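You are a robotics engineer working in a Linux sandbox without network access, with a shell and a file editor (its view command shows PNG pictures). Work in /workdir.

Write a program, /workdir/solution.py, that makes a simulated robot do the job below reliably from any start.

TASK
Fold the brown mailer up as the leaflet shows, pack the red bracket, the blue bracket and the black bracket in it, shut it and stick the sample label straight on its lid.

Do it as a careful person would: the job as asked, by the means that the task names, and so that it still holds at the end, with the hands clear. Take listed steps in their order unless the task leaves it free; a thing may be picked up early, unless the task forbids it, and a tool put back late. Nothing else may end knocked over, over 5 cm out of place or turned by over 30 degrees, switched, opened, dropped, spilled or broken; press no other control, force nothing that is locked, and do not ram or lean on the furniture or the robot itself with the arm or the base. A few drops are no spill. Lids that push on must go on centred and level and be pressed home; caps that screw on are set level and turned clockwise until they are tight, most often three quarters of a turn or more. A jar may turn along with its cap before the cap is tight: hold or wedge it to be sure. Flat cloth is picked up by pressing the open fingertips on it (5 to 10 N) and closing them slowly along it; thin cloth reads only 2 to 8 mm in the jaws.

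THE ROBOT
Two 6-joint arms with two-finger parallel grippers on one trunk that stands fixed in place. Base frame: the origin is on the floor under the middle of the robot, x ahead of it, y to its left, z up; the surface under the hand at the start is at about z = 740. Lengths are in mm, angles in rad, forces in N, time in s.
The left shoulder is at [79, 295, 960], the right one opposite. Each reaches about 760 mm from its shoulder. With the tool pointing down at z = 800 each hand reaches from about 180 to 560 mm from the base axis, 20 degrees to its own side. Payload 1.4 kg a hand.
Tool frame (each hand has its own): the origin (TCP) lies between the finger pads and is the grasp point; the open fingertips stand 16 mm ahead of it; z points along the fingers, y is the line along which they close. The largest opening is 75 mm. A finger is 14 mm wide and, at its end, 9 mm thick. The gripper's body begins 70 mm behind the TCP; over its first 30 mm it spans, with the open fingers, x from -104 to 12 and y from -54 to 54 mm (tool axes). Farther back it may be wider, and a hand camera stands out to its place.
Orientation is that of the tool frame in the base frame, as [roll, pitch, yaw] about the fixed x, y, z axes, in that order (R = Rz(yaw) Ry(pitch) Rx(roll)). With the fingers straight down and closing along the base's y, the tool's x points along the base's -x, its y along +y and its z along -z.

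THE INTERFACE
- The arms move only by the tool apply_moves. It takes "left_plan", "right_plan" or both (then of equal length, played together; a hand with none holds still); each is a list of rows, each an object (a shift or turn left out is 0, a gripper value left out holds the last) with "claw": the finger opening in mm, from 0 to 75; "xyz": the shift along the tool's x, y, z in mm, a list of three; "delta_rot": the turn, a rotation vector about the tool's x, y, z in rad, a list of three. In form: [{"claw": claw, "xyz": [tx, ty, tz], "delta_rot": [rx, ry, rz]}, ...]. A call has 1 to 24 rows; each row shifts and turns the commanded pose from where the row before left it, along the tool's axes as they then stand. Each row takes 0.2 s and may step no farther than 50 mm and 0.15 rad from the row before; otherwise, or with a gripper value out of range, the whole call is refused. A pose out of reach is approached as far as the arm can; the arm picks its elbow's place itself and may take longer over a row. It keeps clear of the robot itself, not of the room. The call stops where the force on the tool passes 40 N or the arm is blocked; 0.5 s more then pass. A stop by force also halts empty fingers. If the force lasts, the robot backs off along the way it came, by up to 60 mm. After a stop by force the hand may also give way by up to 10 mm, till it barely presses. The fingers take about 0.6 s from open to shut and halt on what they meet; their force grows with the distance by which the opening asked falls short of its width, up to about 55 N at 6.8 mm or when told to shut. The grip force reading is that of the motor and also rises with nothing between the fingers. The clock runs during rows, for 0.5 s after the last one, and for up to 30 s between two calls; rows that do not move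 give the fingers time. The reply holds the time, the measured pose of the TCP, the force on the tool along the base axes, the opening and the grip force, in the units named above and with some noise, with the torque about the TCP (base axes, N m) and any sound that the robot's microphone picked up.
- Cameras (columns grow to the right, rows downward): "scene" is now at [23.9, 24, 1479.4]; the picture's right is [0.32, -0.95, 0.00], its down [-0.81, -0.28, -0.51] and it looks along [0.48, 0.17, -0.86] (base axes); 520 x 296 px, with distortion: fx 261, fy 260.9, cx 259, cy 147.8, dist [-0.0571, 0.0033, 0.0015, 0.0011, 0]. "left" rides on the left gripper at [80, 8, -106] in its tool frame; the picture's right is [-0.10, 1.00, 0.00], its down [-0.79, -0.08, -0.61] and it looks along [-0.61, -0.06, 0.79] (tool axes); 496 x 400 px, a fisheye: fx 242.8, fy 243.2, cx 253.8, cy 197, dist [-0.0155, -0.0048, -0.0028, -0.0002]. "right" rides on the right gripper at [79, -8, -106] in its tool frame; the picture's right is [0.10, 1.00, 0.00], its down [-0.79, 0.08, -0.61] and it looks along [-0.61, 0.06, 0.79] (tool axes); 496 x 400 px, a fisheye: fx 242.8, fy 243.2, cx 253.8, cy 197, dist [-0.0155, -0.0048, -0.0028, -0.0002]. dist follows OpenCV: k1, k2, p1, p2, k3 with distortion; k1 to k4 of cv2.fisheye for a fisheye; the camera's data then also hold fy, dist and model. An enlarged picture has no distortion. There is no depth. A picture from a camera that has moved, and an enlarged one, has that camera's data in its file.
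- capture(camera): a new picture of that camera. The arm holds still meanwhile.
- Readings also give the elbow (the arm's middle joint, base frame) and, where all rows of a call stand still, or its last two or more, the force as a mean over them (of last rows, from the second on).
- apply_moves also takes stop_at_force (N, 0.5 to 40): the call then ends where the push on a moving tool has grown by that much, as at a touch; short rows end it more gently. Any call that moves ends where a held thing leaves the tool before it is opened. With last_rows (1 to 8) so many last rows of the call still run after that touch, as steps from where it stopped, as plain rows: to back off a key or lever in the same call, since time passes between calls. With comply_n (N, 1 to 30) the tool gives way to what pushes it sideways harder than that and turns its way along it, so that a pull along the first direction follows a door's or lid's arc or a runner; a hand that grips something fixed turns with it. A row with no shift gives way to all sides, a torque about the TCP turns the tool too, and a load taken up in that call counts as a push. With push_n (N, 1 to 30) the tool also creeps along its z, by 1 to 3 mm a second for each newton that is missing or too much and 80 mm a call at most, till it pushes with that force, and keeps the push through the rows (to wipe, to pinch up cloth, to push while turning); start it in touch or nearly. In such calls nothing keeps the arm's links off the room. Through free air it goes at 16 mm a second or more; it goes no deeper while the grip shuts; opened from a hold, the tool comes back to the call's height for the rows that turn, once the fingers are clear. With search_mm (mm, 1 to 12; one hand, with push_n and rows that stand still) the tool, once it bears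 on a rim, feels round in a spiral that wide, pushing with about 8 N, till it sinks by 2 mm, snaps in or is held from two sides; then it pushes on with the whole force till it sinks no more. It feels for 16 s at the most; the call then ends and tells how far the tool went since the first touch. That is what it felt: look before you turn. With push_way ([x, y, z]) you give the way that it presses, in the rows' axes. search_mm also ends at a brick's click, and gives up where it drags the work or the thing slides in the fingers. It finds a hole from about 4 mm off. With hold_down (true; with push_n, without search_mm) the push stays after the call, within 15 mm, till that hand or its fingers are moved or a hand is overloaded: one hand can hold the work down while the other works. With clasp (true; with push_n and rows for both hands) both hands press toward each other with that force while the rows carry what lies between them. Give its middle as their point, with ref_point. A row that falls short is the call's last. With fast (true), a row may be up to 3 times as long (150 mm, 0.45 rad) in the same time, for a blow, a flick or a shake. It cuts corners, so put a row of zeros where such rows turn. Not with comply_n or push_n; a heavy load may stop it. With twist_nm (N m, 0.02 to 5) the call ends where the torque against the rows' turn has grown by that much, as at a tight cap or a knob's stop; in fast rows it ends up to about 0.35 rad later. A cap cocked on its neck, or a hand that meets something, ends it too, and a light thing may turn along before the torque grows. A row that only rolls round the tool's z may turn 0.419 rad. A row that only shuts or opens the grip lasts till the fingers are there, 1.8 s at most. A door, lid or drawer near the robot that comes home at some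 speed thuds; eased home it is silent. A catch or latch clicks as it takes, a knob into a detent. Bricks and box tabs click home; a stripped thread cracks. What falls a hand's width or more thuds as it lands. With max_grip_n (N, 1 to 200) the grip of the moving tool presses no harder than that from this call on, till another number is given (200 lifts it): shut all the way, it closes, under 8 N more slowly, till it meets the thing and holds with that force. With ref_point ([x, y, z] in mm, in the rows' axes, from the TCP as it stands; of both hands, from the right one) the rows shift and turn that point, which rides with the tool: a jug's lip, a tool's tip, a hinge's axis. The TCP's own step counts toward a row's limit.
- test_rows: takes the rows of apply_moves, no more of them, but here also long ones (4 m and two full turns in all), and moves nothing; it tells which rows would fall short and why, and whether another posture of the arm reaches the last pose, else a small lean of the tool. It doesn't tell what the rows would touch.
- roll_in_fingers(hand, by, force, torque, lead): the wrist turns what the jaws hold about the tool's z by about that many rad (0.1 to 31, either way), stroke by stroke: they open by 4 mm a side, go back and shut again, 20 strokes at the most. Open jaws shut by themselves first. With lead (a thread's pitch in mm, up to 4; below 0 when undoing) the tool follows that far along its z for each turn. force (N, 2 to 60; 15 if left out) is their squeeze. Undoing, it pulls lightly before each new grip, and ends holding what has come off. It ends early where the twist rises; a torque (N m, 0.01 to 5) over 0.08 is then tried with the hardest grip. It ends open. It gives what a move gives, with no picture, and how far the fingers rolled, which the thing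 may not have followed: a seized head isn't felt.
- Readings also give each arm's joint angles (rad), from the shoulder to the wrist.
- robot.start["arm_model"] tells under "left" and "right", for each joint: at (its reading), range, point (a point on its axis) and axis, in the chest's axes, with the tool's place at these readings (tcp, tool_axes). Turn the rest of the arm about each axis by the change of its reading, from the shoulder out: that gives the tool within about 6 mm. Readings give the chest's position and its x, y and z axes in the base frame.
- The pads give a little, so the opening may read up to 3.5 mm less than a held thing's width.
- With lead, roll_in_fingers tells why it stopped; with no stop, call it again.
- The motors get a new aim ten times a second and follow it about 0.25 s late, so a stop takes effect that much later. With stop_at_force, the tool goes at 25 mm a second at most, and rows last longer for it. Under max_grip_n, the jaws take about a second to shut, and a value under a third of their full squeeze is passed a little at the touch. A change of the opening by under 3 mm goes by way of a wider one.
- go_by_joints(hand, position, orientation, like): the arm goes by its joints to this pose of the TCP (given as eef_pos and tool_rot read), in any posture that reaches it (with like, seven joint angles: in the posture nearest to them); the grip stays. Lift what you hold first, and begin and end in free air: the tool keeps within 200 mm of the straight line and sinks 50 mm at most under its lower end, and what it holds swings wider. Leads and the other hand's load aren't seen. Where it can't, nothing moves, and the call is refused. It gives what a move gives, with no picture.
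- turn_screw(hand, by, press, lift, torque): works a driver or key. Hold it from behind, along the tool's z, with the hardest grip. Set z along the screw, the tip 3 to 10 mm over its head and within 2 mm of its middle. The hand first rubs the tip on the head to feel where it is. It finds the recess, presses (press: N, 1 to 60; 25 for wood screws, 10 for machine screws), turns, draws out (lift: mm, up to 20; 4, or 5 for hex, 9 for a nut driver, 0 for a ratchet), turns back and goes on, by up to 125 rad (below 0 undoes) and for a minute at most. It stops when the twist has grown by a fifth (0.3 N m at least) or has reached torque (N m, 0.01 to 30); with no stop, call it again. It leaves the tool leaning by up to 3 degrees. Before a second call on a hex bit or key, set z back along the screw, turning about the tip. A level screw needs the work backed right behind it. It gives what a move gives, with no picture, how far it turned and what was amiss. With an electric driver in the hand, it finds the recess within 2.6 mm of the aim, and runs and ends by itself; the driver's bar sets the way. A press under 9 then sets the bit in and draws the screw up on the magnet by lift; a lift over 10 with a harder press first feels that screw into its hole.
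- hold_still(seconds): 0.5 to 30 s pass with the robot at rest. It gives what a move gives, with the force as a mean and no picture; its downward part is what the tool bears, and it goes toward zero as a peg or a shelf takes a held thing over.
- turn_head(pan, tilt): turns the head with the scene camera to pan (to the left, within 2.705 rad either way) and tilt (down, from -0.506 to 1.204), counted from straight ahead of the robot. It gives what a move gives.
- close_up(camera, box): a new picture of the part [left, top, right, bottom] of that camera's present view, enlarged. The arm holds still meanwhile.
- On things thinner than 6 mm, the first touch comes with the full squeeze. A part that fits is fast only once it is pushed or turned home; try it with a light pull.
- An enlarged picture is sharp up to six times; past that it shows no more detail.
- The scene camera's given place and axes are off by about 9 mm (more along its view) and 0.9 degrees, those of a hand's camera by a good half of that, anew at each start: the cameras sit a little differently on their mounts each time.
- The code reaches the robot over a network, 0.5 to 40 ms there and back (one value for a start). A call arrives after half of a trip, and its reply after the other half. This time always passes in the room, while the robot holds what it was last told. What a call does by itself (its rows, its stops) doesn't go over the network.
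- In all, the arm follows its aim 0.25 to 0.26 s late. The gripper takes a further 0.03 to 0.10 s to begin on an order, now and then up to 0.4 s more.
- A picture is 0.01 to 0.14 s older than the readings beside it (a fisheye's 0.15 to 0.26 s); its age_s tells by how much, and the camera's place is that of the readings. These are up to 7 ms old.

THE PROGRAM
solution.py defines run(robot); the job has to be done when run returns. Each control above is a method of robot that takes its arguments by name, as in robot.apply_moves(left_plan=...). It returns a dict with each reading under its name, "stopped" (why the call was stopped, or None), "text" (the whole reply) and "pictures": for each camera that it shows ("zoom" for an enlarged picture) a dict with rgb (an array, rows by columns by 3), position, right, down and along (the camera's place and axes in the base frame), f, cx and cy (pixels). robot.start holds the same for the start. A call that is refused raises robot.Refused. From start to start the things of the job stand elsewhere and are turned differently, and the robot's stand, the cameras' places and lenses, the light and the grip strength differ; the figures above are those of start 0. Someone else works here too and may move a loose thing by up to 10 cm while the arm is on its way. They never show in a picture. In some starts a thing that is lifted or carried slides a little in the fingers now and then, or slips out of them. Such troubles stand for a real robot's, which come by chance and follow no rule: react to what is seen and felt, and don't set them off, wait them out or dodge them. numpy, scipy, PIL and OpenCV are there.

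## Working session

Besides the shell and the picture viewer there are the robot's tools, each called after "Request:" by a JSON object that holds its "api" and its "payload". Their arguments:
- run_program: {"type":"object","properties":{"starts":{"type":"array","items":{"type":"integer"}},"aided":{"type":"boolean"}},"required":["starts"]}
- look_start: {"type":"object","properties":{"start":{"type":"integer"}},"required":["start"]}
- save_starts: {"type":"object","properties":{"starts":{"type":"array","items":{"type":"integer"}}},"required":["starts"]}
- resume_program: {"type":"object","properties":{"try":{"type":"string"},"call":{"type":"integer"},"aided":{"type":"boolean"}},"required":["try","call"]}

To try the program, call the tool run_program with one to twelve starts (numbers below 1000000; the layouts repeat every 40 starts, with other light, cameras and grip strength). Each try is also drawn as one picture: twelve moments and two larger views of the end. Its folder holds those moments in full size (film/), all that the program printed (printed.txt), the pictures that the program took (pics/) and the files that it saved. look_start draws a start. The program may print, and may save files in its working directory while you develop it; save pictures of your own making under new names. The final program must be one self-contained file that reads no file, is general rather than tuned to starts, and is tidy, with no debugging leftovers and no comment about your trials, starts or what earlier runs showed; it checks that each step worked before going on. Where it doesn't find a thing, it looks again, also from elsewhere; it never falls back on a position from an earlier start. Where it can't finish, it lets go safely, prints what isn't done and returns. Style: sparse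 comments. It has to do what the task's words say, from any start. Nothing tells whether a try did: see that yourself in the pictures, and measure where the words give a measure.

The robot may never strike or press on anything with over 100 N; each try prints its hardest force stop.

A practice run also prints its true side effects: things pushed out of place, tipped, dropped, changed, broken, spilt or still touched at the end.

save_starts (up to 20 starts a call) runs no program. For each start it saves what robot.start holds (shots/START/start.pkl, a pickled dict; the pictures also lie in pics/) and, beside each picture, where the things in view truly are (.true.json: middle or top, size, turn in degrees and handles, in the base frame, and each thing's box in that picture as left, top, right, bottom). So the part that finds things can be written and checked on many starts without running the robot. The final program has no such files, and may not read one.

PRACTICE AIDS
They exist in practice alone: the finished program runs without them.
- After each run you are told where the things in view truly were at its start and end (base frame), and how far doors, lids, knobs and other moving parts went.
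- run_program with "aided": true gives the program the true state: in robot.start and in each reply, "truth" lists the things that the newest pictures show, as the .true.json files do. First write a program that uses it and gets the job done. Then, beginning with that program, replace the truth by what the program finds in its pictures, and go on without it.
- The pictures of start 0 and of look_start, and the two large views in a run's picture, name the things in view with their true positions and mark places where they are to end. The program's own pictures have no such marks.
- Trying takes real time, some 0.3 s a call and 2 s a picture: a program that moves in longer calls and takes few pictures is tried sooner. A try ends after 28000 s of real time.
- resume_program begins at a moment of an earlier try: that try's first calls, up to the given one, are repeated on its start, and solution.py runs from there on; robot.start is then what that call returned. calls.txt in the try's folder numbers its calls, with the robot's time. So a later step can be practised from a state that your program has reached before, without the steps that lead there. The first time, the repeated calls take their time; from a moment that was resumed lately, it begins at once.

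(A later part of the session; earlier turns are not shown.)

```bash
cd /workdir; cat src/g_ways.py
```

```text
# ---------------------------------------------------------------- attitudes and contacts

def attitude(camera, toward=0, tilt=0):
    """Fingers down with the camera standing out to one bearing, then pointed toward another (degrees)."""
    return tipped(Z, toward) @ tipped(-Y, tilt) @ tipped(Z, np.subtract(camera, toward) - 180) @ DOWN


def options(*values):
    """Every combination of the values, as one array for each of them."""
    return vec(*product(*values)).T


def attitudes(cameras, towards, tilts):
    return attitude(*vec(*[(c, a, t) for c in cameras for t in tilts for a in (towards if t else [0])]).T)


ATTITUDES = attitudes(range(0, 360, 18), range(0, 360, 20), (0, 12, 23, 33, 43))
STEEPNESS = (1 + ATTITUDES[:, 2, 2]) * 4
LEVEL = np.concatenate([attitudes((a, a + 180), [a], (8, 18, 26, 34, 42)) for a in range(0, 360, 15)])


def xyz(x, y, z):
    return np.stack(np.broadcast_arrays(x, y, z), -1).astype(float)


def tip_at(r, point, tip=TIP):
    """Poses with these attitudes that have a point of the tool at a point."""
    return stack(r, point - (r @ tip[..., None])[..., 0])


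def tip_corners(r, claw):
    return vec(*[(x, s * (claw / 2 + y), 16) for x in (-6, 8) for y in (0, 9) for s in (-1, 1)]) @ r.swapaxes(-1, -2)


def touching(r, claw, point, push):
    """Poses with the fingertips centred on a point as they come up to it along push."""
    tips = tip_corners(r, claw)
    middle = tips.mean(-2)
    return stack(r, point - middle - push * ((tips - middle[..., None, :]) @ push).max(-1)[..., None])


def standing(r, claw, point, push=0 * Z):
    """As touching, but with the fingertips' lowest corner at the point's height."""
    poses = touching(r, claw, point, push)
    poses[..., 2, 3] = point[..., 2] - tip_corners(r, claw)[..., 2].min(-1)
    return poses


def on_edge(r, point, y):
    """Poses with the lower end of a fingertip's edge, at the tool's y, on a point."""
    return tip_at(r, point, xyz(np.where(r[..., 2, 0] > 0.05, -6, np.where(r[..., 2, 0] < -0.05, 8, 1)), y, 16))


def gripping(panel, point, slant=0, flip=1):
    """Poses with the tips closed on a point of a panel's frame, slanted in its plane toward its y."""
    r = tipped(Z, slant) @ np.c_[-Y, Z, -X] @ tipped(Z, 90 - 90 * np.asarray(flip))
    return panel @ tip_at(r, point)


def toward(r, direction):
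    """+1 where the tool's y has a part along a direction, else -1."""
    return np.sign(r[..., 1] @ direction)


# ---------------------------------------------------------------- ways to raise the front and back walls

WALL = LID_Y - WALL_Y
SPRING = 0.58  # the share of a fold that a crease keeps


def prying(box, hand):
    """One finger stands on the base while the other presses on the front wall's edge and rolls up with it."""
    rolls = (14,) if box.angles["front"] < 4 else (18, 22, 26, 30, 34)
    x, slant, camera, roll = options((-66, -44, 44, 66), (-28, -14, 0, 14, 28), (0, 180), rolls)
    ways = Ways(hand, np.abs(slant) / 7 + np.abs(x) / 40 - roll / 3)
    upright = tipped(Y, slant) @ attitude(camera)

    def pose(angle, claw):
        return box.pose @ on_edge(tipped(-X, angle) @ upright, xyz(x, 21 - WALL_Y, CARD),
                                  toward(upright, Y) * (claw / 2 + 9))

    ways.pose, ways.roll, ways.heel = pose, roll, xyz(1, toward(upright, Y) * 42, 16)
    ways.add(shifted(pose(0, 75), Z * 40), 75)
    for angle, claw in ((0, 75), (roll / 2, 64), (roll, 56)):
        ways.add(pose(angle, claw), claw)
    return ways


def scooping(box, hand):
    """One finger slips under the raised front wall; the jaws shut and swing it upright."""
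    tilts = [t for t in (44, 36, 28, 20, 12, 4) if 55 <= t + box.angles["front"] <= 98] or [44]
    x, slant, camera, tilt = options((-68, -52, -36, 36, 52, 68), (-40, -27, -14, 0, 14, 27, 40), (0, 180), tilts)
    ways = Ways(hand, np.abs(slant) / 7 + np.abs(x) / 40 + (max(tilts) - tilt) / 6)
    upright = tipped(Y, slant) @ attitude(camera)
    r, angle = tipped(X, tilt) @ upright, rad(box.angles["front"])
    low = np.maximum(9 * np.sin(rad(tilt)), WALL * np.sin(angle) - 22)
    y = -WALL_Y - WALL * np.cos(angle) + (WALL * np.sin(angle) - low) * np.tan(rad(tilt))
    for out, back, claw in ((11, 60, 30), (11, 14, 30), (10, 0, 30), (-1, 0, 30), (-1, 0, 8)):
        ways.add(box.pose @ backed(on_edge(r, xyz(x, y - out, low), -toward(upright, Y) * claw / 2), back), claw)
    for lean in (tilt, tilt / 2, 0 * tilt):
        point = xyz(x, -WALL_Y, MID) + (WALL - 16) * xyz(0, -np.sin(rad(lean)), np.cos(rad(lean)))
        ways.add(box.pose @ tip_at(tipped(X, lean) @ upright, point), 0)
    return ways


def pinning(box, hand, spots, claw, folds, inward):
    """The open fingertips press the mailer to the bench, with the hand as far to its own side as may be."""
    s = SIDES[hand]
    poses = np.concatenate([standing(LEVEL, claw, vec(s * x, y, CARD)) for x, y in spots])
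    tips = np.abs(spread(poses, xyz(1, (-claw / 2 - 5, claw / 2 + 5), 16))).max(1)
    poses = poses[(tips[:, 0] < max(x for x, _ in spots) + 30) & (tips[:, 1] < 46 + 25 * (box.angles["back"] < 20))]
    aside = (s * spread(poses, hand_points(claw))[..., 0]).min(1)
    poses, aside = poses[aside > -40], aside[aside > -40]
    ways = Ways(hand, (s * poses[:, 0, 3] * inward - np.minimum(aside, 90) * 0.5) / 3)
    cloud = np.concatenate([box.bent(angles).raised() for angles in [{}] + folds])
    ways.add(box.pose @ backed(poses, 40), claw, cloud)
    ways.add(box.pose @ poses, claw, cloud, push=-14 * Z)
    return ways


def sweeping(box, hand):
    """The closed fingers push the front wall over toward the base."""
    ways, start = Weave(hand, STEEPNESS), box.angles["front"]
    rest, r = box.raised(chain("front")), box.pose[:3, :3] @ ATTITUDES
    for k, angle in enumerate([start] * 3 + [a for a in (70, 90, 110, 125, 137) if a > start + 10] + [147]):
        bent = box.bent({"front": angle})
        push, own = bent.frame("front")[:3, 2], bent.cloud(chain("front"))
        point = at(bent.frame("front"), (43, SIDES[hand] * 22, -MID))
        poses, near = touching(r, 0, point - push * 12 * (k < 2), push), np.linalg.norm(own - point, axis=1) < 35
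        ways.add(backed(poses, 50 * (k == 0)), 0, np.r_[rest, own[~near] + push * 4], own[near],
                 17 * unit(push - Z) if angle == 147 else push * np.clip(0.5 * k - 1, 0, 2))
    return ways


def carrying(box, hand, name="front"):
    """A grip on a standing wall from above."""
    y, slant, flip = options((-58, -28, 28, 58), (-40, -22, 0, 22, 40), (1, -1))
    ways = Ways(hand, np.abs(slant) / 10 + np.abs(y) / 20)
    poses, rest = gripping(box.frame(name), xyz(38, y, 0), slant, flip), box.cloud(but=[name])
    ways.add(backed(poses, 45), 26, rest)
    ways.add(poses, 26, rest)
    return ways


def heeled(box, side, angle=15):
    """The blank tilted about its far rear rim, so that the back ear on one side stands off the bench."""
    s = SIDES[side]
    return box.moved(box.pose @ hinge(vec(-s * END_X, 50.8, 0), unit([0.4 * s, 0.92, 0]), -s * rad(angle)))


def heeling(box, side):
    ways = carrying(box, other(side))
    poses = ways.steps[1][0]
    tilted = heeled(box, side)
    poses = tilted.pose @ inv(box.pose) @ poses
    ways.add(poses, 0)
    ways.add(backed(poses, 55), 30)
    ways.cost = ways.cost + SIDES[side] * (inv(box.pose) @ ways.steps[1][0])[:, 0, 3] / 15
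    return ways


# The back wall's fold, the base's pitch, the held ear's fold, and the push downward.
RAISE = ((0, 25, 0, 0), (30, 25, 0, 0), (60, 22, 0, 0), (90, 17, 0, 0), (110, 15, 0, 0), (124, 12, 0, 0))
CRUSH = ((135, 6, -10, 1), (142, 2, -22, 2), (149, 0, -32, 3), (130, 8, -20, 0))
RELAX = ((115, 14, -18, 0), (100, 14, -14, 0), (86, 10, -10, 0))


def pitched(box, back, pitch):
    return box.bent({"back": back}).moved(box.pose @ hinge(vec(0, -WALL_Y, 0), X, rad(pitch)))


def levering(box, side):
    """The flat back ear is the handle by which the back wall is folded against the bench."""
    s, ear = SIDES[side], side + " back ear"
    slant, = options((22, 25, 28, 32))
    ways = Ways(side, np.abs(slant - 28) / 3)

    def grip(state, angle):
        return gripping(state.bent({ear: angle}).frame(ear), vec(29, 16 * s, 0), slant * s, s)

    first = grip(heeled(box, side), 12) if box.angles["back"] < 30 else grip(box, box.angles[ear])
    ways.add(backed(first, 60), 60)
    ways.add(first, 60)
    for back, pitch, angle, force in tuple(row for row in RAISE if row[0] > box.angles["back"] - 5) + CRUSH + RELAX:
        ways.add(grip(pitched(box, back, pitch), angle), 0, push=-Z * force)
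    ways.add(backed(ways.steps[-1][0], 50), 24)
    return ways


def crushing(box, hand):
    """The closed fingers bear down on the back wall while the other hand holds it folded over."""
    r = box.pose[:3, :3] @ attitudes(range(0, 360, 24), range(0, 360, 45), (0, 14, 28))
    ways = Ways(hand, (1 + r[:, 2, 2]) * 12)
    for (back, pitch, *_), force, off in zip(RAISE[-1:] * 2 + CRUSH + CRUSH[-1:], (0, 0, 3, 8, 14, 0, 0), (50, 4, 0, 0, 0, 4, 50)):
        bent = pitched(box, back, pitch)
        push, wall = bent.frame("back")[:3, 2], bent.cloud(["back"])
        point = at(bent.frame("back"), (41, -SIDES[hand] * 30, -MID)) + off * unit(Z - push)
        ways.add(touching(r, 0, point, push), 0, bent.raised(["back"]), wall, force * unit(push - Z))
    return ways


# ---------------------------------------------------------------- ways to close a side

def tucking(box, side, name, last=143):
    """The closed fingers sweep an ear in, low above the base."""
    ways, start = Weave(side, STEEPNESS), box.angles[name]
    rest, r = box.raised([name]), box.pose[:3, :3] @ ATTITUDES
    for k, angle in enumerate([start] * 3 + [a for a in (30, 60, 90, 115, 132) if a > start + 10] + [last]):
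        bent = box.bent({name: angle})
        push, own = unit(bent.frame(name)[:3, 2] * (1, 1, 0)), bent.cloud([name])
        point = at(bent.frame(name), (np.interp(angle, (0, 60), (43, 39)), 0, -MID))
        point[2] = TABLE + np.interp(angle, (100, 135), (12, 6))
        poses = standing(r, 0, point - push * 8 * (k < 2), push)
        ways.add(backed(poses, 50 * (k == 0)), 0, np.r_[rest, own[own[:, 2] > point[2] + 30] + push * 4], own,
                 push * min(0.3 * k, 1.2) * (k > 1))
    return ways


EARS = {side: [side + " front ear", side + " back ear"] for side in SIDES}


def flap(side):
    return chain(side + " outer")


# The trailing finger's place (x, z), the opening, the pushes inward and down.
CURL = ((225, 22, 75, 0, 0), (224, 0, 75, 0, 5), (213, 0, 75, 6.5, 3), (211, 16, 75, 6.5, 0), (205, 31, 75, 5.5, 0),
        (194, 44, 66, 4, 0), (178, 52, 50, 3, 0), (160, 54, 32, 1.5, 0), (142, 48, 26, 1.5, 0),
        (175, 52, 55, 0, 0), (197, 54, 72, 0, 0), (200, 100, 72, 0, 0))


def curling(box, side, effort=1.0):
    """One finger's pad walks the side flap's end up and in, which breaks its upper creases."""
    s = SIDES[side]
    lean, = options((15, 24, 33))
    ways, r = Ways(side, lean / 6), tipped(X, lean) @ tipped(Y, s * 6) @ attitude(-90)
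    inward, rest = -s * box.pose[:3, 0], box.raised(flap(side))
    for x, z, claw, force, down in CURL:
        ways.add(box.pose @ tip_at(r, vec(s * x, -10, z), vec(8, toward(r[0], s * X) * claw / 2, 16)), claw,
                 rest if x > 170 else NOTHING, push=inward * force * effort - Z * down)
    return ways


def lifting(box, side):
    """A grip on the inner wall lifts the outer one, which breaks its crease."""
    s = SIDES[side]
    slant, = options((20, 30, 40))
    ways, inward = Ways(side, np.abs(slant - 28) / 4), -s * box.pose[:3, 0]

    def grip(outer, slope):
        bent = box.bent({side + " outer": outer, side + " top": slope - outer - 3, side + " inner": 3})
        return gripping(bent.frame(side + " inner"), vec(30, -5 * s, 0), -slant * s, s)

    start, slope = box.angles[side + " outer"], np.clip(sum(box.angles[name] for name in flap(side)), 50, 80)
    ways.add(backed(grip(start, slope), 50), 45)
    ways.add(grip(start, slope), 45)
    for outer, slope in ((max(20, start), 64), (max(40, start), 68), (60, 74), (72, 80)):
        ways.add(grip(outer, slope), 0, push=3 * (Z * np.cos(rad(outer)) + inward * np.sin(rad(outer))))
    ways.add(grip(40, 66), 0)
    ways.add(backed(grip(40, 66), 45), 40)
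    return ways


def squaring(box, side, name):
    """A grip on a tucked ear pulls its wall upright."""
    s, way, wall = SIDES[side], 1 if "front" in name else -1, PANELS[name].parent
    forward, y = options((22, 30, 38, 45), (16, 22))
    ways, r = Ways(side, np.abs(forward - 30) / 8 - y / 6), tipped(X, forward) @ attitude(-90)
    poses = box.pose @ tip_at(r, xyz(s * 91, -way * y, 30))
    rest = np.r_[box.raised(EARS[side]), box.bent({"front": 90, "back": 90}).raised(EARS[side])]
    pulled = hinge(box.frame(wall)[:3, 3], box.frame(wall)[:3, 1], rad(box.angles[wall] - 93)) @ poses
    ways.add(backed(poses, 50), 30, rest)
    ways.add(poses, 30, rest)
    ways.add(pulled, 0, push=way * 1.5 * box.pose[:3, 1] - 2 * Z)
    ways.add(backed(pulled, 50), 24)
    return ways


# The trailing finger's place (x, z), the opening, the leans outward and forward, the pushes inward and down.
ROLL = ((215, 86, 50, 42, 20, 0, 0), (215, 36, 50, 42, 20, 0, 0), (185, 28, 50, 42, 18, 0, 0),
        (150, 28, 50, 42, 15, 0.5, 0), (130, 33, 50, 42, 15, 0.5, 0), (112, 40, 50, 42, 15, 0.5, 0),
        (96, 44, 50, 42, 18, 0.5, 0), (96, 44, 50, 30, 22, 0.5, 0), (96, 44, 50, 18, 28, 0.5, 1),
        (96, 40, 47, 8, 30, 0.5, 2), (96, 33, 41, 3, 30, 0.5, 3), (96, 24, 31, 2, 30, 0.5, 2),
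        (96, 13, 24, 0, 30, 0.5, 1))
CLICK = ((97, 9, 11, -4, 30, 0, 0), (99, 12, 24, -2, 30, 0, 0), (99, 30, 24, -3, 30, 0, 0), (99, 30, 12, -6, 30, 0, 0),
         (97, 14, 12, -6, 30, 0, 8), (99, 12, 24, -2, 30, 0, 0))
LEAVE = ((104, 22, 60, 0, 30, 0, 0), (108, 84, 60, 0, 30, 0, 0))


def clamping(box, side):
    """A light grip on a finished side wall."""
    s = SIDES[side]
    y, slant, flip = options((-36, -24, -8, 8), (0, 12, 24, 36, 48, 56, 64), (1, -1))
    ways, wall = Ways(side, np.abs(y) / 12 + slant / 24), flap(side) + EARS[side]
    poses = box.pose @ tip_at(tipped(X, slant) @ attitude(-90 * flip), xyz(s * 90, y, 20))
    ways.add(backed(poses, 60), 30, box.raised(wall))
    ways.add(poses, 30, box.raised(wall))
    ways.grip = 6.5
    return ways


def seating(box, side):
    """The closed fingertips press on the top of a rolled wall."""
    forward, lean = options((10, 20, 30, 40), (0, 12))
    ways, s = Ways(side, forward / 10 + lean / 4), SIDES[side]
    poses = box.pose @ standing(tipped(X, forward) @ tipped(Y, s * lean) @ attitude(-90), 0, vec(s * 90, -6, 61))
    for up, force in ((30, 0), (0, 0), (0, 16), (0, 0), (30, 0)):
        ways.add(shifted(poses, Z * up), 0, box.raised(flap(side) + EARS[side]), push=-Z * force)
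    return ways


def rolling(box, side):
    """One finger raises the outer wall while the other rolls the inner wall over it."""
    s = SIDES[side]
    extra, = options((0, 5, 10))
    ways = Ways(side, extra / 3)
    for x, z, claw, lean, forward, force, down in ROLL + CLICK + LEAVE:
        r = tipped(X, forward + extra) @ tipped(Y, s * lean) @ attitude(-90)
        y = -np.tan(rad(30)) * max(z - 44, 0) * (x < 200)
        ways.add(box.pose @ tip_at(r, vec(s * x, y, z), vec(8, toward(r[0], s * X) * claw / 2, 16)), claw,
                 push=-s * box.pose[:3, 0] * force - Z * down)
    return ways


# ---------------------------------------------------------------- ways to fold and shut the lid

def lid_attitudes(box, side, slant, swing, flip):
    """Fingers pointing inward along the lid's plane and closing across it."""
    s = SIDES[side]
    r = gripping(np.eye(4), 0 * X, -s * (90 - slant), flip)[:, :3, :3]
    return box.frame("lid")[:3, :3] @ r @ tipped(X, swing * flip)


def holding(box, side):
    """A pinch on the lid and its flat wing."""
    slant, flip = options((0, 15, 30, 45, 60), (1, -1))
    ways, rest = Ways(side), box.cloud(but=[side + " wing", "lid"])
    poses = tip_at(lid_attitudes(box, side, slant, 0 * slant, flip),
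                   at(box.frame("lid"), (38, -SIDES[side] * (WING_X - 12), 0)))
    ways.add(backed(poses, 70), 40, box.cloud())
    ways.add(poses, 40, rest)
    return ways


def bending(box, side, name):
    """A grip on a wing or on the tuck turns it on its crease."""
    s = SIDES[side]
    if name == "tuck":
        spot, slant, flip = options(range(3), (0, 20, 35, 50, 65, 80, 90), (1, -1))
        point, slant, angles = vec((30, 52, 0), (24, 62, 0), (34, 30, 0))[spot.astype(int)] * (1, -s, 1), -s * slant, (30, 55, 75, 95, 75, 55)
    else:
        y, slant, flip = options((-10, 0, 8), (0, 15, 30, 45, 60), (1, -1))
        point, slant, angles = xyz(24, y * s, 0), s * slant, (20, 42, 65, 42)
    ways, rest = Ways(side), box.cloud(but=[name])
    poses = [gripping(box.bent({name: a}).frame(name), point, slant, flip) for a in (box.angles[name], *angles)]
    ways.add(backed(poses[0], 50), 30, rest)
    ways.add(poses[0], 30, rest)
    for pose in poses[1:]:
        ways.add(pose, 0, rest)
    ways.add(poses[-1], 30, rest)
    ways.add(backed(poses[-1], 50), 30, rest)
    return ways


def folding(box, side):
    """One finger pushes a wing over while the other passes behind the lid; then they pinch it flat."""
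    name = side + " wing"
    slant, swing, flip = options((0, 8, 15, 22, 30, 38, 45, 60), (-8, 0, 8), (1, -1))
    ways, r = Ways(side, np.abs(swing) / 5), lid_attitudes(box, side, slant, swing, flip)
    crease, rest = box.crease(name), box.cloud(but=[name, "lid"])
    y = at(inv(crease), at(box.frame("lid"), (55, 0, 0)))[1]
    lead = xyz(1, toward(r, crease[:3, 2]) * 24.5, 16)
    ways.add(backed(tip_at(r, at(crease, (40, y, -4)), lead), 45), 40, box.cloud())
    for x, z, along, across in ((40, -4, 0, 0), (33, 18, 0, 0.5), (18, 34, -1, 1), (0, 38, -2, 0.3),
                                (-20, 38, -3, -0.5), (-42, 38, -2.5, -0.5)):
        ways.add(tip_at(r, at(crease, (x, y, z)), lead), 40, rest, push=crease[:3, :3] @ vec(along, 0, across))
    ways.add(shifted(ways.steps[-1][0], -crease[:3, 2] * 13), 0, rest)
    return ways


def tipping(box, hand, grips):
    """The hand that pinches the lid folds it forward against the bench."""
    ways, hold = Ways(hand), inv(box.frame("lid")) @ grips
    for angle, force in ((box.angles["lid"], 0), (15, 3), (30, 3), (45, 3), (28, 0)):
        lid = box.bent({"lid": angle}).frame("lid")
        ways.add(lid @ hold, 0, push=-Z * force)
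    return ways


def backing(box, hand):
    """The closed fingers stand on the bench as a stop behind the back wall."""
    s = SIDES[hand]
    r = attitudes(range(0, 360, 15), range(0, 360, 15), (25, 35, 45, 52))
    poses = np.concatenate([standing(r, 0, vec(s * x, WALL_Y + 4, 0), -Y) for x in (15, 35, 55)])
    aside = (s * spread(poses, hand_points(0))[..., 0]).min(1)
    poses = poses[aside > 0]
    ways = Ways(hand, np.abs(s * spread(poses, TIP[None])[:, 0, 0] - 15) / 6)
    lid = np.concatenate([box.bent({"lid": a}).cloud(["lid", "tuck"]) for a in (box.angles["lid"], 60)])
    ways.add(box.pose @ shifted(poses, (0, 20, 20)), 0, box.cloud())
    ways.add(box.pose @ poses, 0, np.r_[lid, box.cloud(but=["lid", "tuck", "back", "base"])], box.cloud(["back"]))
    return ways


def tuck_end(box):
    """Where the tuck's end lies from the inner rim of the front wall's top, in the mailer's axes."""
    end, top = (at(inv(box.pose) @ box.frame(name), (PANELS[name].length, 0, 0)) for name in ("tuck", "front"))
    return end - top - Y * CARD


def shutting(box, hand, line=None):
    """The lower finger steers the tuck in behind the front wall, then the upper one brings the lid down."""
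    line = -25 * SIDES[hand] if line is None else line
    tilt, lean, swing, camera, share = options((42, 48), (-24, -12, 0, 12, 24), (-24, -12, 0, 12, 24), (0, 180), (1, 0.4, -0.4))
    ways, x = Ways(hand, (np.abs(lean) + np.abs(swing)) / 10 + (1 - share) * 5), share * np.clip(line, -45, 45)
    r = box.pose[:3, :3] @ tipped(Z, swing) @ tipped(Y, lean) @ tipped(X, tilt) @ attitude(camera)
    lower, back, lid, tuck = -toward(r, box.pose[:3, 1]), *(box.angles[name] for name in ("back", "lid", "tuck"))
    more = np.clip(1.2 * (8 - tuck_end(box.bent({"lid": 150 - back, "tuck": 96}))[1]), -4, 14)
    for slope, fold, force in ((0, tuck - 16, 0), (0, tuck, 0), (124, 66, 1), (134, 82, 2), (141, 94 + more, 3),
                               (148, 97 + more, 3.3), (157, 96 + more, 3.3)):
        bent = box.bent({"lid": max(lid, slope - back), "tuck": fold})
        ways.add(tip_at(r, at(bent.frame("tuck"), xyz(36, -x, -MID)), xyz(1, lower * 21, 16)), 42,
                 bent.raised(chain("lid") + ["front"]), push=bent.frame("tuck")[:3, 2] * force)
    for claw in (32, 22, 12):
        ways.add(tip_at(r, at(box.pose, xyz(x, -57, 64)), xyz(1, lower * claw / 2, 16)), claw, push=-4 * Z)
    ways.add(shifted(ways.steps[-1][0], Z * 30), 12)
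    return ways


def pressing(box, hand):
    """The closed fingertips press the lid home."""
    poses = box.pose @ standing(LEVEL, 0, vec(0, -34, 60))
    ways = Ways(hand, (1 + LEVEL[:, 2, 2]) * 8)
    for up, force in ((70, 0), (25, 0), (0, 0), (0, 8), (0, 0), (60, 0)):
        ways.add(shifted(poses, Z * up), 0, box.cloud() if up > 60 else NOTHING, push=-Z * force)
    return ways


# ---------------------------------------------------------------- ways to move the brackets and the label

def cuboid(xs, ys, zs):
    return vec(*product(xs, ys, zs))


STANDING = np.array([cuboid((-12, 12), (-33, 33), (0, 5)), cuboid((-4, 4), (-29, 29), (0, 30)),
                     cuboid((-7, 7), (-31, -21), (31, 36)), cuboid((-7, 7), (21, 31), (31, 36))])
LYING = frame(rot(Y * rad(99)), (-16, 0, 12))
BRACKET = {False: STANDING, True: at(LYING, STANDING)}


def moving(hand, name, start, lies, ends, cloud, claw=48, twists=(-20, 0, 20), leans=(0,)):
    """A grip across a bracket takes it from one pose to any of the others. Jaws set askew turn it as they shut."""
    camera, tilt, twist, lean, end = options((90, 270), (-46, -36, -24, -12, 0, 12, 24, 36, 46), twists, leans,
                                             range(len(ends)))
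    ways = Ways(hand, np.abs(tilt) / 12 + np.abs(twist) / 9 + np.abs(lean) / 5, but=[name])
    ways.ends, r = ends[end.astype(int)], attitude(camera, camera + 180, tilt)
    claw, height, held = (claw + 13, 8, 36) if lies else (claw, 14, 8)
    hold, askew = tip_at(r, Z * height), tipped(Z, twist) @ tipped(Y, lean) @ r
    pick = tip_at(askew, xyz(-lean / 20, 0, height))
    pick[:, 2, 3] += np.maximum(3 - pick[:, 2, 3] - tip_corners(askew, claw)[..., 2].min(1), 0)
    pick = start @ pick
    own = np.r_[cuboid((-7, 7), (-33, -20, 20, 33), (8, 22, 36)), cuboid((-12, 12), (-22, 0, 22), [6])]
    ways.add(backed(pick, 60), claw, cloud)
    ways.add(pick, claw, cloud, at(start @ LYING if lies else start, own))
    ways.add(shifted(pick, Z * 70), held)
    ways.add(shifted(ways.ends @ hold, Z * 70), held, cloud)
    ways.add(ways.ends @ hold, held + 16, cloud)
    ways.add(backed(ways.ends @ hold, 75), held + 16, cloud)
    return ways


MANNERS = ({}, {"claw": 62, "twists": (-42, 42)}, {"claw": 38, "twists": (-35, -18, 0, 18, 35), "leans": (-42, -24, 24, 42)})


def slots(box, x):
    return np.array([box.pose @ flat(x, 0, yaw, CARD + 1) for yaw in (0, np.pi)])


def label_place(box):
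    return box.pose @ flat(18, 4, 0, 59)


def labelling(box, hand, label):
    """A pinch on the label's overhang takes it off the feeder and lays it on the lid."""
    slope, slant, flip, turn = options((25, 35, 45), (-75, -55, -35, -18, 0, 18, 35, 55, 75), (1, -1), (0, 180))
    ways = Ways(hand, np.abs(slope - 25) / 8 + np.abs(slant) / 25 + turn / 90, but=["label"])
    ways.places = label_place(box) @ stack(tipped(Z, turn), 0 * X)

    def grip(slope, up):
        edge = stack(tipped(Z, -90) @ tipped(-Y, slope), xyz(np.sign(slant) * np.minimum(np.abs(slant) / 3, 18), -26, up))
        return gripping(edge, 0 * X, slant, flip)

    pick, lay = label @ grip(slope, 0), ways.places @ grip(slope + 8, 9)
    ways.add(backed(pick, 45), 30, box.cloud())
    ways.add(pick, 30, box.cloud())
    ways.add(shifted(pick, Z * 15 - label[:3, 1] * 10), 0)
    ways.add(shifted(pick, Z * 70 - label[:3, 1] * 30), 0)
    ways.add(shifted(lay, Z * 60), 0)
    ways.add(lay, 0, box.cloud(but=["lid"]))
    for back, up in ((0, 6), (14, 6), (40, 10), (60, 40)):
        ways.add(stack(np.eye(3), Z * up - ways.places[:, :3, 1] * back) @ lay, 14)
    return ways


def dabbing(hand, place, spots, cloud=NOTHING):
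    """The closed fingertips press on spots of the label."""
    ways = Ways(hand, (1 + LEVEL[:, 2, 2]) * 8)
    for spot in spots:
        poses = place @ standing(LEVEL, 0, vec(*spot, 0))
        ways.add(shifted(poses, Z * 22), 0, cloud)
        ways.add(poses, 0, cloud)
    return ways
```

```bash
cd /workdir; sed -n 1,430p src/n_job.py
```

```text
# ---------------------------------------------------------------- what each stretch of work needs

SLOTS = (-42, 0, 42)

# Where the mailer suits the arms best, if the bench has room for it there.
WALL_PLACE, SIDE_PLACE, LID_PLACE = flat(450, 190, rad(-128)), flat(430, 115, rad(-90)), flat(400, -20, rad(-95))


class Work(dict):
    """For each hand that may lead: the mailer's shapes and the motions that want room."""

    def __init__(self, usual, **leads):
        super().__init__(leads)
        self.usual = usual


def locked(box, side):
    return box.bent({side + " outer": 90, side + " top": 80, side + " inner": 100, **dict.fromkeys(EARS[side], 90)})


def wall_pin(box, hand):
    return pinning(box, hand, list(product((40, 60, 80, 100, 120), (0, 25))), 62, [{"front": 90}, {"front": 147}], 1.0)


def side_pin(box, hand):
    """Holds the mailer down on one side. A grip on the finished wall is twisted so that it bears the far side down."""
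    if box.angles[hand + " inner"] > 85:
        ways, s = clamping(box, hand), SIDES[hand]
        twist = box.pose @ hinge(vec(s * 90, 0, 0), Y, -s * rad(3)) @ inv(box.pose)
        ways.add(twist @ ways.steps[1][0], ways.grip, push=-13 * Z)
        return ways
    return pinning(box, hand, list(product((30, 45, 58, 70), (-20, -5, 10))), 36, [dict.fromkeys(EARS[other(hand)], 86)], 0.3)


def front_work(box):
    box = box.bent({"front": max(box.angles["front"], 52)})
    return Work(WALL_PLACE, left=([box], [wall_pin(box, "right"), sweeping(box, "left")]))


def back_work(box):
    box = box.bent({"front": 84})
    return Work(WALL_PLACE, right=([box, pitched(box, 90, 15), pitched(box, 148, 0)],
                                   [levering(box, "right"), heeling(box, "right"), crushing(box, "left")]))


def side_work(box, sides):
    work = Work(SIDE_PLACE)
    for side in sides:
        ears = [name for name in EARS[side] if box.angles[name] < 65]
        tucked = box.bent(dict.fromkeys(ears, 86))
        work[side] = [box], [rolling(tucked, side), lifting(tucked, side), curling(tucked, side), side_pin(box, other(side)),
                             *[tucking(box.bent(dict.fromkeys(ears[:k], 86)), side, ear) for k, ear in enumerate(ears)]]
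    return work


def packing_work(box):
    ways = [moving("right", "", slots(box, x)[0], False, slots(box, x), box.raised(), twists=[0]) for x in SLOTS[::2]]
    return Work(LID_PLACE, right=([box], ways))


def flap_work(box):
    work = Work(LID_PLACE)
    for holder in [hand for hand in HANDS if box.angles[hand + " wing"] < 20] or HANDS:
        first, second = other(holder) + " wing", holder + " wing"
        pinched = box.bent({first: 172})
        tucked = pinched.bent({"tuck": 53})
        needs = [(second, holding(box, holder)), (first, bending(box, other(holder), first)),
                 (None, folding(box.bent({first: 35}), other(holder))), ("tuck", bending(pinched, holder, "tuck")),
                 (second, bending(tucked, holder, second)), (None, folding(tucked.bent({second: 35}), holder))]
        work[holder] = [box], [ways for name, ways in needs if box.angles.get(name, 0) < 20]
    return work


def shutting_work(box):
    if box.angles["tuck"] < 30:
        box = box.bent({"lid": 22, "tuck": 53, "left wing": 103, "right wing": 103})
    return Work(LID_PLACE, **{h: ([box], [shutting(box, h), backing(box, other(h))]) for h in HANDS})


def closed(box):
    return box.bent({"back": 84, "lid": 97, "tuck": 88, "left wing": 90, "right wing": 90})


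# ---------------------------------------------------------------- the job

class Job(Watch):
    def __init__(self, robot):
        super().__init__(robot)
        self.packed, self.shunned, self.pressed, self.labelled = {}, [], False, False
        self.tabs = dict.fromkeys(SIDES, 0)

    @property
    def troubles(self):
        return Failed, self.rig.robot.Refused

    # ------------------------------------------------------------ moving about

    def travel(self, hand, pose, claw, but=(), high=False):
        rig, arm = self.rig, self.rig[hand]
        if arm.astray:
            rig.jump(hand, arm.pose)
        poses, room = route(arm, self.bench, pose, claw, self.box.cloud(), posture(rig[other(hand)]), but, high)
        if room < -16:
            raise Cramped("the %s hand has no free way" % hand)
        rig.go(hand, list(zip(poses, [arm.claw] * min(2, len(poses) - 1) + [claw] * len(poses))), 45, 0.14)
        rig.settle(hand)

    def park(self, *hands):
        for hand in hands:
            arm = self.rig[hand]
            if gap(arm.aim, home_pose(arm))[0] > 5:
                self.travel(hand, home_pose(arm), arm.claw)

    def choose(self, choices, mate=None, near=None):
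        for ways in choices:
            ways.choose(self.rig, self.bench, posture(self.rig[other(ways.hand)]) if mate is None else mate, near)
        return max(choices, key=lambda ways: ways.score)

    def postures(self, ways):
        return postures(self.rig[ways.hand], ways.choose(self.rig, self.bench).legs)

    @contextmanager
    def as_if(self, held):
        """For the time that a hand holds the mailer in another shape than it rests in."""
        box, self.box = self.box, held
        try:
            yield box
        finally:
            self.box = box

    def approach(self, make, mate=None, look=None):
        """Goes to the start of the best of the ways that make() offers, and plans anew on what it sees from there."""
        ways = self.choose(make(), mate)
        for _ in range(4):
            if ways.room < -7:
                raise Cramped("the %s hand has no room" % ways.hand)
            hand, (start, claw, _) = ways.hand, ways.legs[0]
            self.travel(hand, start, claw, ways.but)
            (look or self.observe)(hand)
            ways = self.choose(make(), mate, start)
            if ways.hand != hand:
                self.park(hand)
            elif ways.room >= -7 and max(np.divide(gap(self.rig[hand].aim, ways.legs[0][0]), (22, 0.3))) < 1:
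                self.rig.go(hand, ways.legs[0], 12, 0.1, 0)
                return ways
        raise Failed("the work won't lie still")

    def enter(self, hand, leg):
        self.rig.go(hand, leg, 8)
        self.rig.settle(hand)

    def take(self, hand, leg, what, claw=0):
        self.enter(hand, leg)
        self.rig.go(hand, leg)
        self.rig.grip(hand, claw)
        if self.rig[hand].width < claw + 1:
            raise Failed("the fingers missed the " + what)

    def drop(self, hand, claw, distance):
        self.rig.grip(hand, claw)
        self.rig.go(hand, backed(self.rig[hand].aim, distance), 12, rest=0)

    def pin(self, make, mate):
        ways = self.approach(lambda: [make()], mate)
        (pose, claw, _), (held, grip, push) = ways.legs[1], ways.legs[-1]
        self.enter(ways.hand, backed(pose, 12))
        self.rig.go(ways.hand, pose, 4, rest=0)
        if grip < claw:
            self.rig.grip(ways.hand, grip)
        self.rig.press(ways.hand, (held, grip, 1.25 * push))
        return ways.legs

    def unpin(self, hand, legs):
        self.rig.go(hand, legs[1][0], 15, rest=0)
        self.rig.grip(hand, legs[1][1], 0)
        self.rig.go(hand, legs[0][0], 15, rest=0)

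    def back_off(self, hand, claw):
        rig, arm = self.rig, self.rig[hand]
        arm.contact = TIP
        if gap(arm.aim, home_pose(arm))[0] > 5:
            if arm.astray:
                rig.jump(hand, arm.pose)
            rig.go(hand, arm.pose, 15, rest=0)
            rig.grip(hand, max(arm.claw or arm.width + 12, claw))
            for _ in range(2):
                rig.go(hand, backed(arm.aim, 25), 12, rest=0)

    def withdraw(self):
        """Lets go of everything and takes both hands away; wide open, if the mailer comes along."""
        for claw in (24, 75):
            for hand in HANDS:
                with suppress(*self.troubles):
                    self.back_off(hand, claw)
            with suppress(Lost):
                self.observe()
                break
        for hand, arm in self.rig.arms.items():
            try:
                self.park(hand)
            except self.troubles:
                with suppress(*self.troubles):
                    self.rig.jump(hand, home_pose(arm))

    def seek(self, what, spot, *cameras):
        """Spots a thing; failing that, with the hands out of the way, and then from the hands over the bench."""
        if spot(*cameras):
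            return
        self.park(*HANDS)
        if spot():
            return
        for y, hand in product((300, 120), HANDS[::-1]):
            with suppress(Cramped):
                self.travel(hand, frame(attitude(180, 0, 22), (410, self.rig[hand].side * y, 1000)), 75)
            seen = spot(wide=hand)
            self.park(hand)
            if seen:
                return
        raise Failed("the %s isn't to be seen" % what)

    def seek_bracket(self, colour, *cameras):
        self.seek(colour + " bracket", partial(self.spot, colour), *cameras)

    # ------------------------------------------------------------ getting ready

    def survey(self, hand, count=9):
        """Sights of the flat blank from a hand's camera in many postures. Also notes where it sees its fingertips."""
        rig, eye, sights, lights = self.rig, self.rig.eyes[hand], [], []
        for pose in survey_poses(rig[hand], eye, self.bench, self.box.pose, count):
            try:
                self.travel(hand, pose, 75)
            except Failed:
                continue
            rig.wait(0.6)
            view = rig.look(hand)
            sight = sight_blank(view, self.box.pose)
            if sight:
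                sights.append(dict(sight, pic=view.raw, camera=hand, q=rig[hand].q.copy()))
            lights.append(view.light)
        self.park(hand)
        if lights:
            light = np.percentile(lights, 70, axis=0).astype(np.float32)
            eye.tips = [find_tip(eye.pic, light, project(eye.pic, eye.nominal, tip)) for tip in TIPS]
        return sights

    def get_ready(self):
        """Finds everything, and learns how the arms and cameras truly sit by looking at the flat blank."""
        rig = self.rig
        rig.call("turn_head", pan=0.1, tilt=1.035)
        for hand in HANDS:
            rig.jump(hand, home_pose(rig[hand]))
        view = rig.look("scene")
        rig.eyes["scene"].pic = {k: v for k, v in view.raw.items() if k != "rgb"}
        self.bench, placings, hands = find_bench(view), [], list(HANDS)
        self.spot_label()
        for _ in range(5):
            self.box = Box(find_blank(rig.look("scene"))[0])
            before = sight_from_head(rig, self.box.pose)
            sights = self.survey(hands[0])
            after = sight_from_head(rig, self.box.pose)
            if before and after and len(sights) > 4 and gap(before[0]["cam"], after[0]["cam"])[0] < 12:
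                if placings and distances(self.box.pose, placings[-1][0]) < 12:
                    placings[-1][1].extend(sights)
                else:
                    placings.append((self.box.pose, before + sights))
                hands.pop(0)
            if not hands:
                break
        else:
            raise Failed("the flat mailer isn't to be seen well")
        self.box = Box(adjust(rig, placings)[0][-1])
        self.bench = find_bench(rig.look("scene"))
        self.seek("label", self.spot_label)
        for colour in BRACKETS:
            self.seek_bracket(colour)

    # ------------------------------------------------------------ making room

    def rate(self, bench, works, places, floor):
        room = np.full(len(places), 99.0)
        for work in works:
            k = np.flatnonzero(room > floor)
            if len(k):
                rooms = [rate_places(self.rig, bench, places[k], *needs, floor) for needs in work.values()]
                room[k] = np.minimum(room[k], np.max(rooms, 0))
        return room - self.dislike(places)

    def dislike(self, places):
        """A mark against places near those where the work has proved cramped."""
        return sum(12 * np.exp(-(distances(places, pose) / 40) ** 2) for pose in self.shunned)

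    def search(self, bench, works, floor, effort=8):
        """The best place that the mailer can be slid to for these stretches of work, and the room there."""
        def worth(room):
            return np.minimum(room, 13) + np.minimum(room - 4, 0)

        def oddness(places):
            return np.hypot(distances(places, works[0].usual), 60) / 18

        here = self.box.pose
        best = (self.rate(bench, works, here[None], floor)[0], here)
        top = worth(best[0]) - oddness(here) if best[0] > floor else -99
        cost = 4 + oddness(PLACES) + distances(PLACES, here) / 400
        for chunk in np.split(np.argsort(cost), 30 * 2 ** np.arange(7))[:effort]:
            least = top + cost[chunk[0]]
            if least >= 13:
                break
            room = self.rate(bench, works, PLACES[chunk], max(floor, least, min(least / 2 + 2, 4)))
            for k in np.argsort(cost[chunk] - worth(room))[:4]:
                if room[k] > floor and worth(room[k]) - cost[chunk[k]] > top:
                    missed = self.rate(bench, works, PLACES[chunk[k]] @ MISSES, -12).min()
                    left = min(room[k], max(missed + 6, room[k] - 10)) + min(slide(bench, self.box, PLACES[chunk[k]])[1], 0)
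                    if worth(left) - cost[chunk[k]] > top:
                        top, best = worth(left) - cost[chunk[k]], (left, PLACES[chunk[k]])
        return best

    def find_place(self, works, wishes=()):
        """Where to do the work; if it can be, a place that also suits the work to come. Clears brackets off it."""
        room, place = self.search(self.bench, [*works, *wishes], 4, 5) if wishes else (0, None)
        if room < 7:
            room, place = self.search(self.bench, works, -8)
        if room < 6 and self.brackets:
            bare = self.bench.without(*self.brackets)
            more, there = self.search(bare, works, room + 3)
            if more > room + 3:
                place, path = there, slide(bare, self.box, there)[0] @ inv(self.box.pose)
                for colour in list(self.brackets):
                    bench = self.bench.without(*set(self.brackets) - {colour})
                    if (self.rate(bench, works, place[None], -8)[0] < min(more, 9) - 1
                            or (footing(bench, self.box, path) < np.minimum(footing(bare, self.box, path), 8)).any()):
                        self.shelve(colour)
        return place

    def make_room(self, work, wishes=()):
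        """Slides the mailer to where the work has room. Tells which hand is to lead."""
        place = self.find_place([work], wishes)
        for _ in range(6):
            if distances(place, self.box.pose) < 9:
                break
            self.haul(place)
        places = np.array([place, self.box.pose])
        return max(work, key=lambda lead: np.maximum(rate_places(self.rig, self.bench, places, *work[lead], -12), -15).sum())

    def hauling(self, place):
        """Grips on a wall; the farther they can take the mailer on its way, the better."""
        box, path, choices = self.box, slide(self.bench, self.box, place)[0], []
        if box.angles["front"] < 14:
            raise Failed("the front wall lies too low for a grip")
        grip = clamping if box.angles["lid"] > 12 else carrying if box.angles["front"] > 72 else scooping
        for hand in HANDS:
            ways = grip(box, hand)
            ways.paths = (path @ inv(box.pose))[:, None] @ ways.steps[-1][0]
            free = [leeway(self.rig[hand], self.bench, np.r_[poses, backed(poses, 45)], 26).reshape(2, -1).min(0)
                    for poses in ways.paths]
            ways.places, ways.progress = path, np.cumprod(np.array(free) > 2, 0).sum(0)
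            ways.cost = ways.cost + 60 * (1 - ways.progress / len(path)) + 8 * (ways.progress < len(path))
            choices.append(ways)
        return choices

    def haul(self, place):
        rig, ways = self.rig, self.approach(lambda: self.hauling(place))
        hand, legs, count = ways.hand, ways.legs, max(ways.progress[ways.way], 1)
        scooped = len(legs) > 2
        if scooped:
            self.enter(hand, legs[1])
            rig.go(hand, legs[2:4], 4)
            rig.go(hand, legs[4], 4, rest=2)
            rig.grip(hand, 0, 0)
            rig.go(hand, legs[5:], 4, 0.08)
            if rig[hand].width < 1:
                raise Failed("the fingers missed the front wall")
        else:
            self.take(hand, legs[1], "wall", ways.grip)
        rig.go(hand, list(ways.paths[:count, ways.way]), 12, 0.08)
        shift = ways.places[count - 1] @ inv(self.box.pose)
        self.box = self.box.moved(ways.places[count - 1])
        if scooped:
            rig.wait(4)
            poses = shift @ np.array([leg[0] for leg in legs[6:4:-1]])
            free = leeway(rig[hand], self.bench, np.r_[poses, backed(poses, 45)], 30).reshape(2, -1).min(0)
            rig.go(hand, [rig[hand].aim, *poses[np.cumprod(free > 2) > 0]], 5, 0.08, 0)
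            self.expect({"front": max(52, self.box.angles["front"])})
        self.drop(hand, legs[0][1], 45)
        self.park(hand)
        self.observe()

    # ------------------------------------------------------------ the front and back walls

    def pry_front(self):
        rig, ways = self.rig, self.approach(lambda: [prying(self.box, hand) for hand in HANDS])
        hand, k, rest = ways.hand, ways.way, self.box.angles["front"]
        arm, press, span = rig[hand], -20 * Z, 12 + WALL * np.cos(rad(rest))
        claw = min(75, span + 8)
        first = ways.pose(-2, claw)[k]
        self.enter(hand, (shifted(first, Z * (10 + WALL * np.sin(rad(rest)))), claw))
        rig.go(hand, [first, (first, claw, press)], 4)
        claw = span - 5
        rig.grip(hand, claw)
        arm.contact = ways.heel[k]
        for angle in range(6, int(ways.roll[k]) + 1, 4):
            if arm.squeeze < 7.5:
                claw -= 3.3
                if claw < 42:
                    break
                rig.grip(hand, claw)
            rig.go(hand, (ways.pose(angle, arm.width + 4)[k], claw, press))
        rig.wait(6)
        rig.go(hand, (arm.aim, claw, press / 2), rest=0)
        rig.go(hand, (ways.pose(angle, 75)[k], 75, press / 2), 3)
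        arm.contact = TIP
        rig.go(hand, [arm.aim, shifted(arm.aim, Z * 20), shifted(ways.pose(angle / 2, 75)[k], Z * 60)], 12, 0.1, 0)
        self.expect({"front": max(rest, 0.55 * angle + rest / 2)})

    def lift_front(self):
        if self.box.angles["front"] > 17 and self.choose([scooping(self.box, hand) for hand in HANDS]).room > 2:
            self.haul(self.find_place([front_work(self.box)], [back_work(self.box)]))
        else:
            self.pry_front()

    def set_front(self):
        rig, hand = self.rig, self.make_room(front_work(self.box))
        pinned = self.pin(lambda: wall_pin(self.box, other(hand)), self.postures(sweeping(self.box, hand)))
        legs = self.approach(lambda: [sweeping(self.box, hand)]).legs
        self.enter(hand, legs[1])
        rig.go(hand, legs[2:-1] + [(legs[-1][0], 0, legs[-2][2])])
        rig.press(hand, legs[-1])
        rig.wait(8)
        rig.go(hand, [leg[0] for leg in legs[:2:-1] + legs[1::-1]], 8, 0.1, 0)
```

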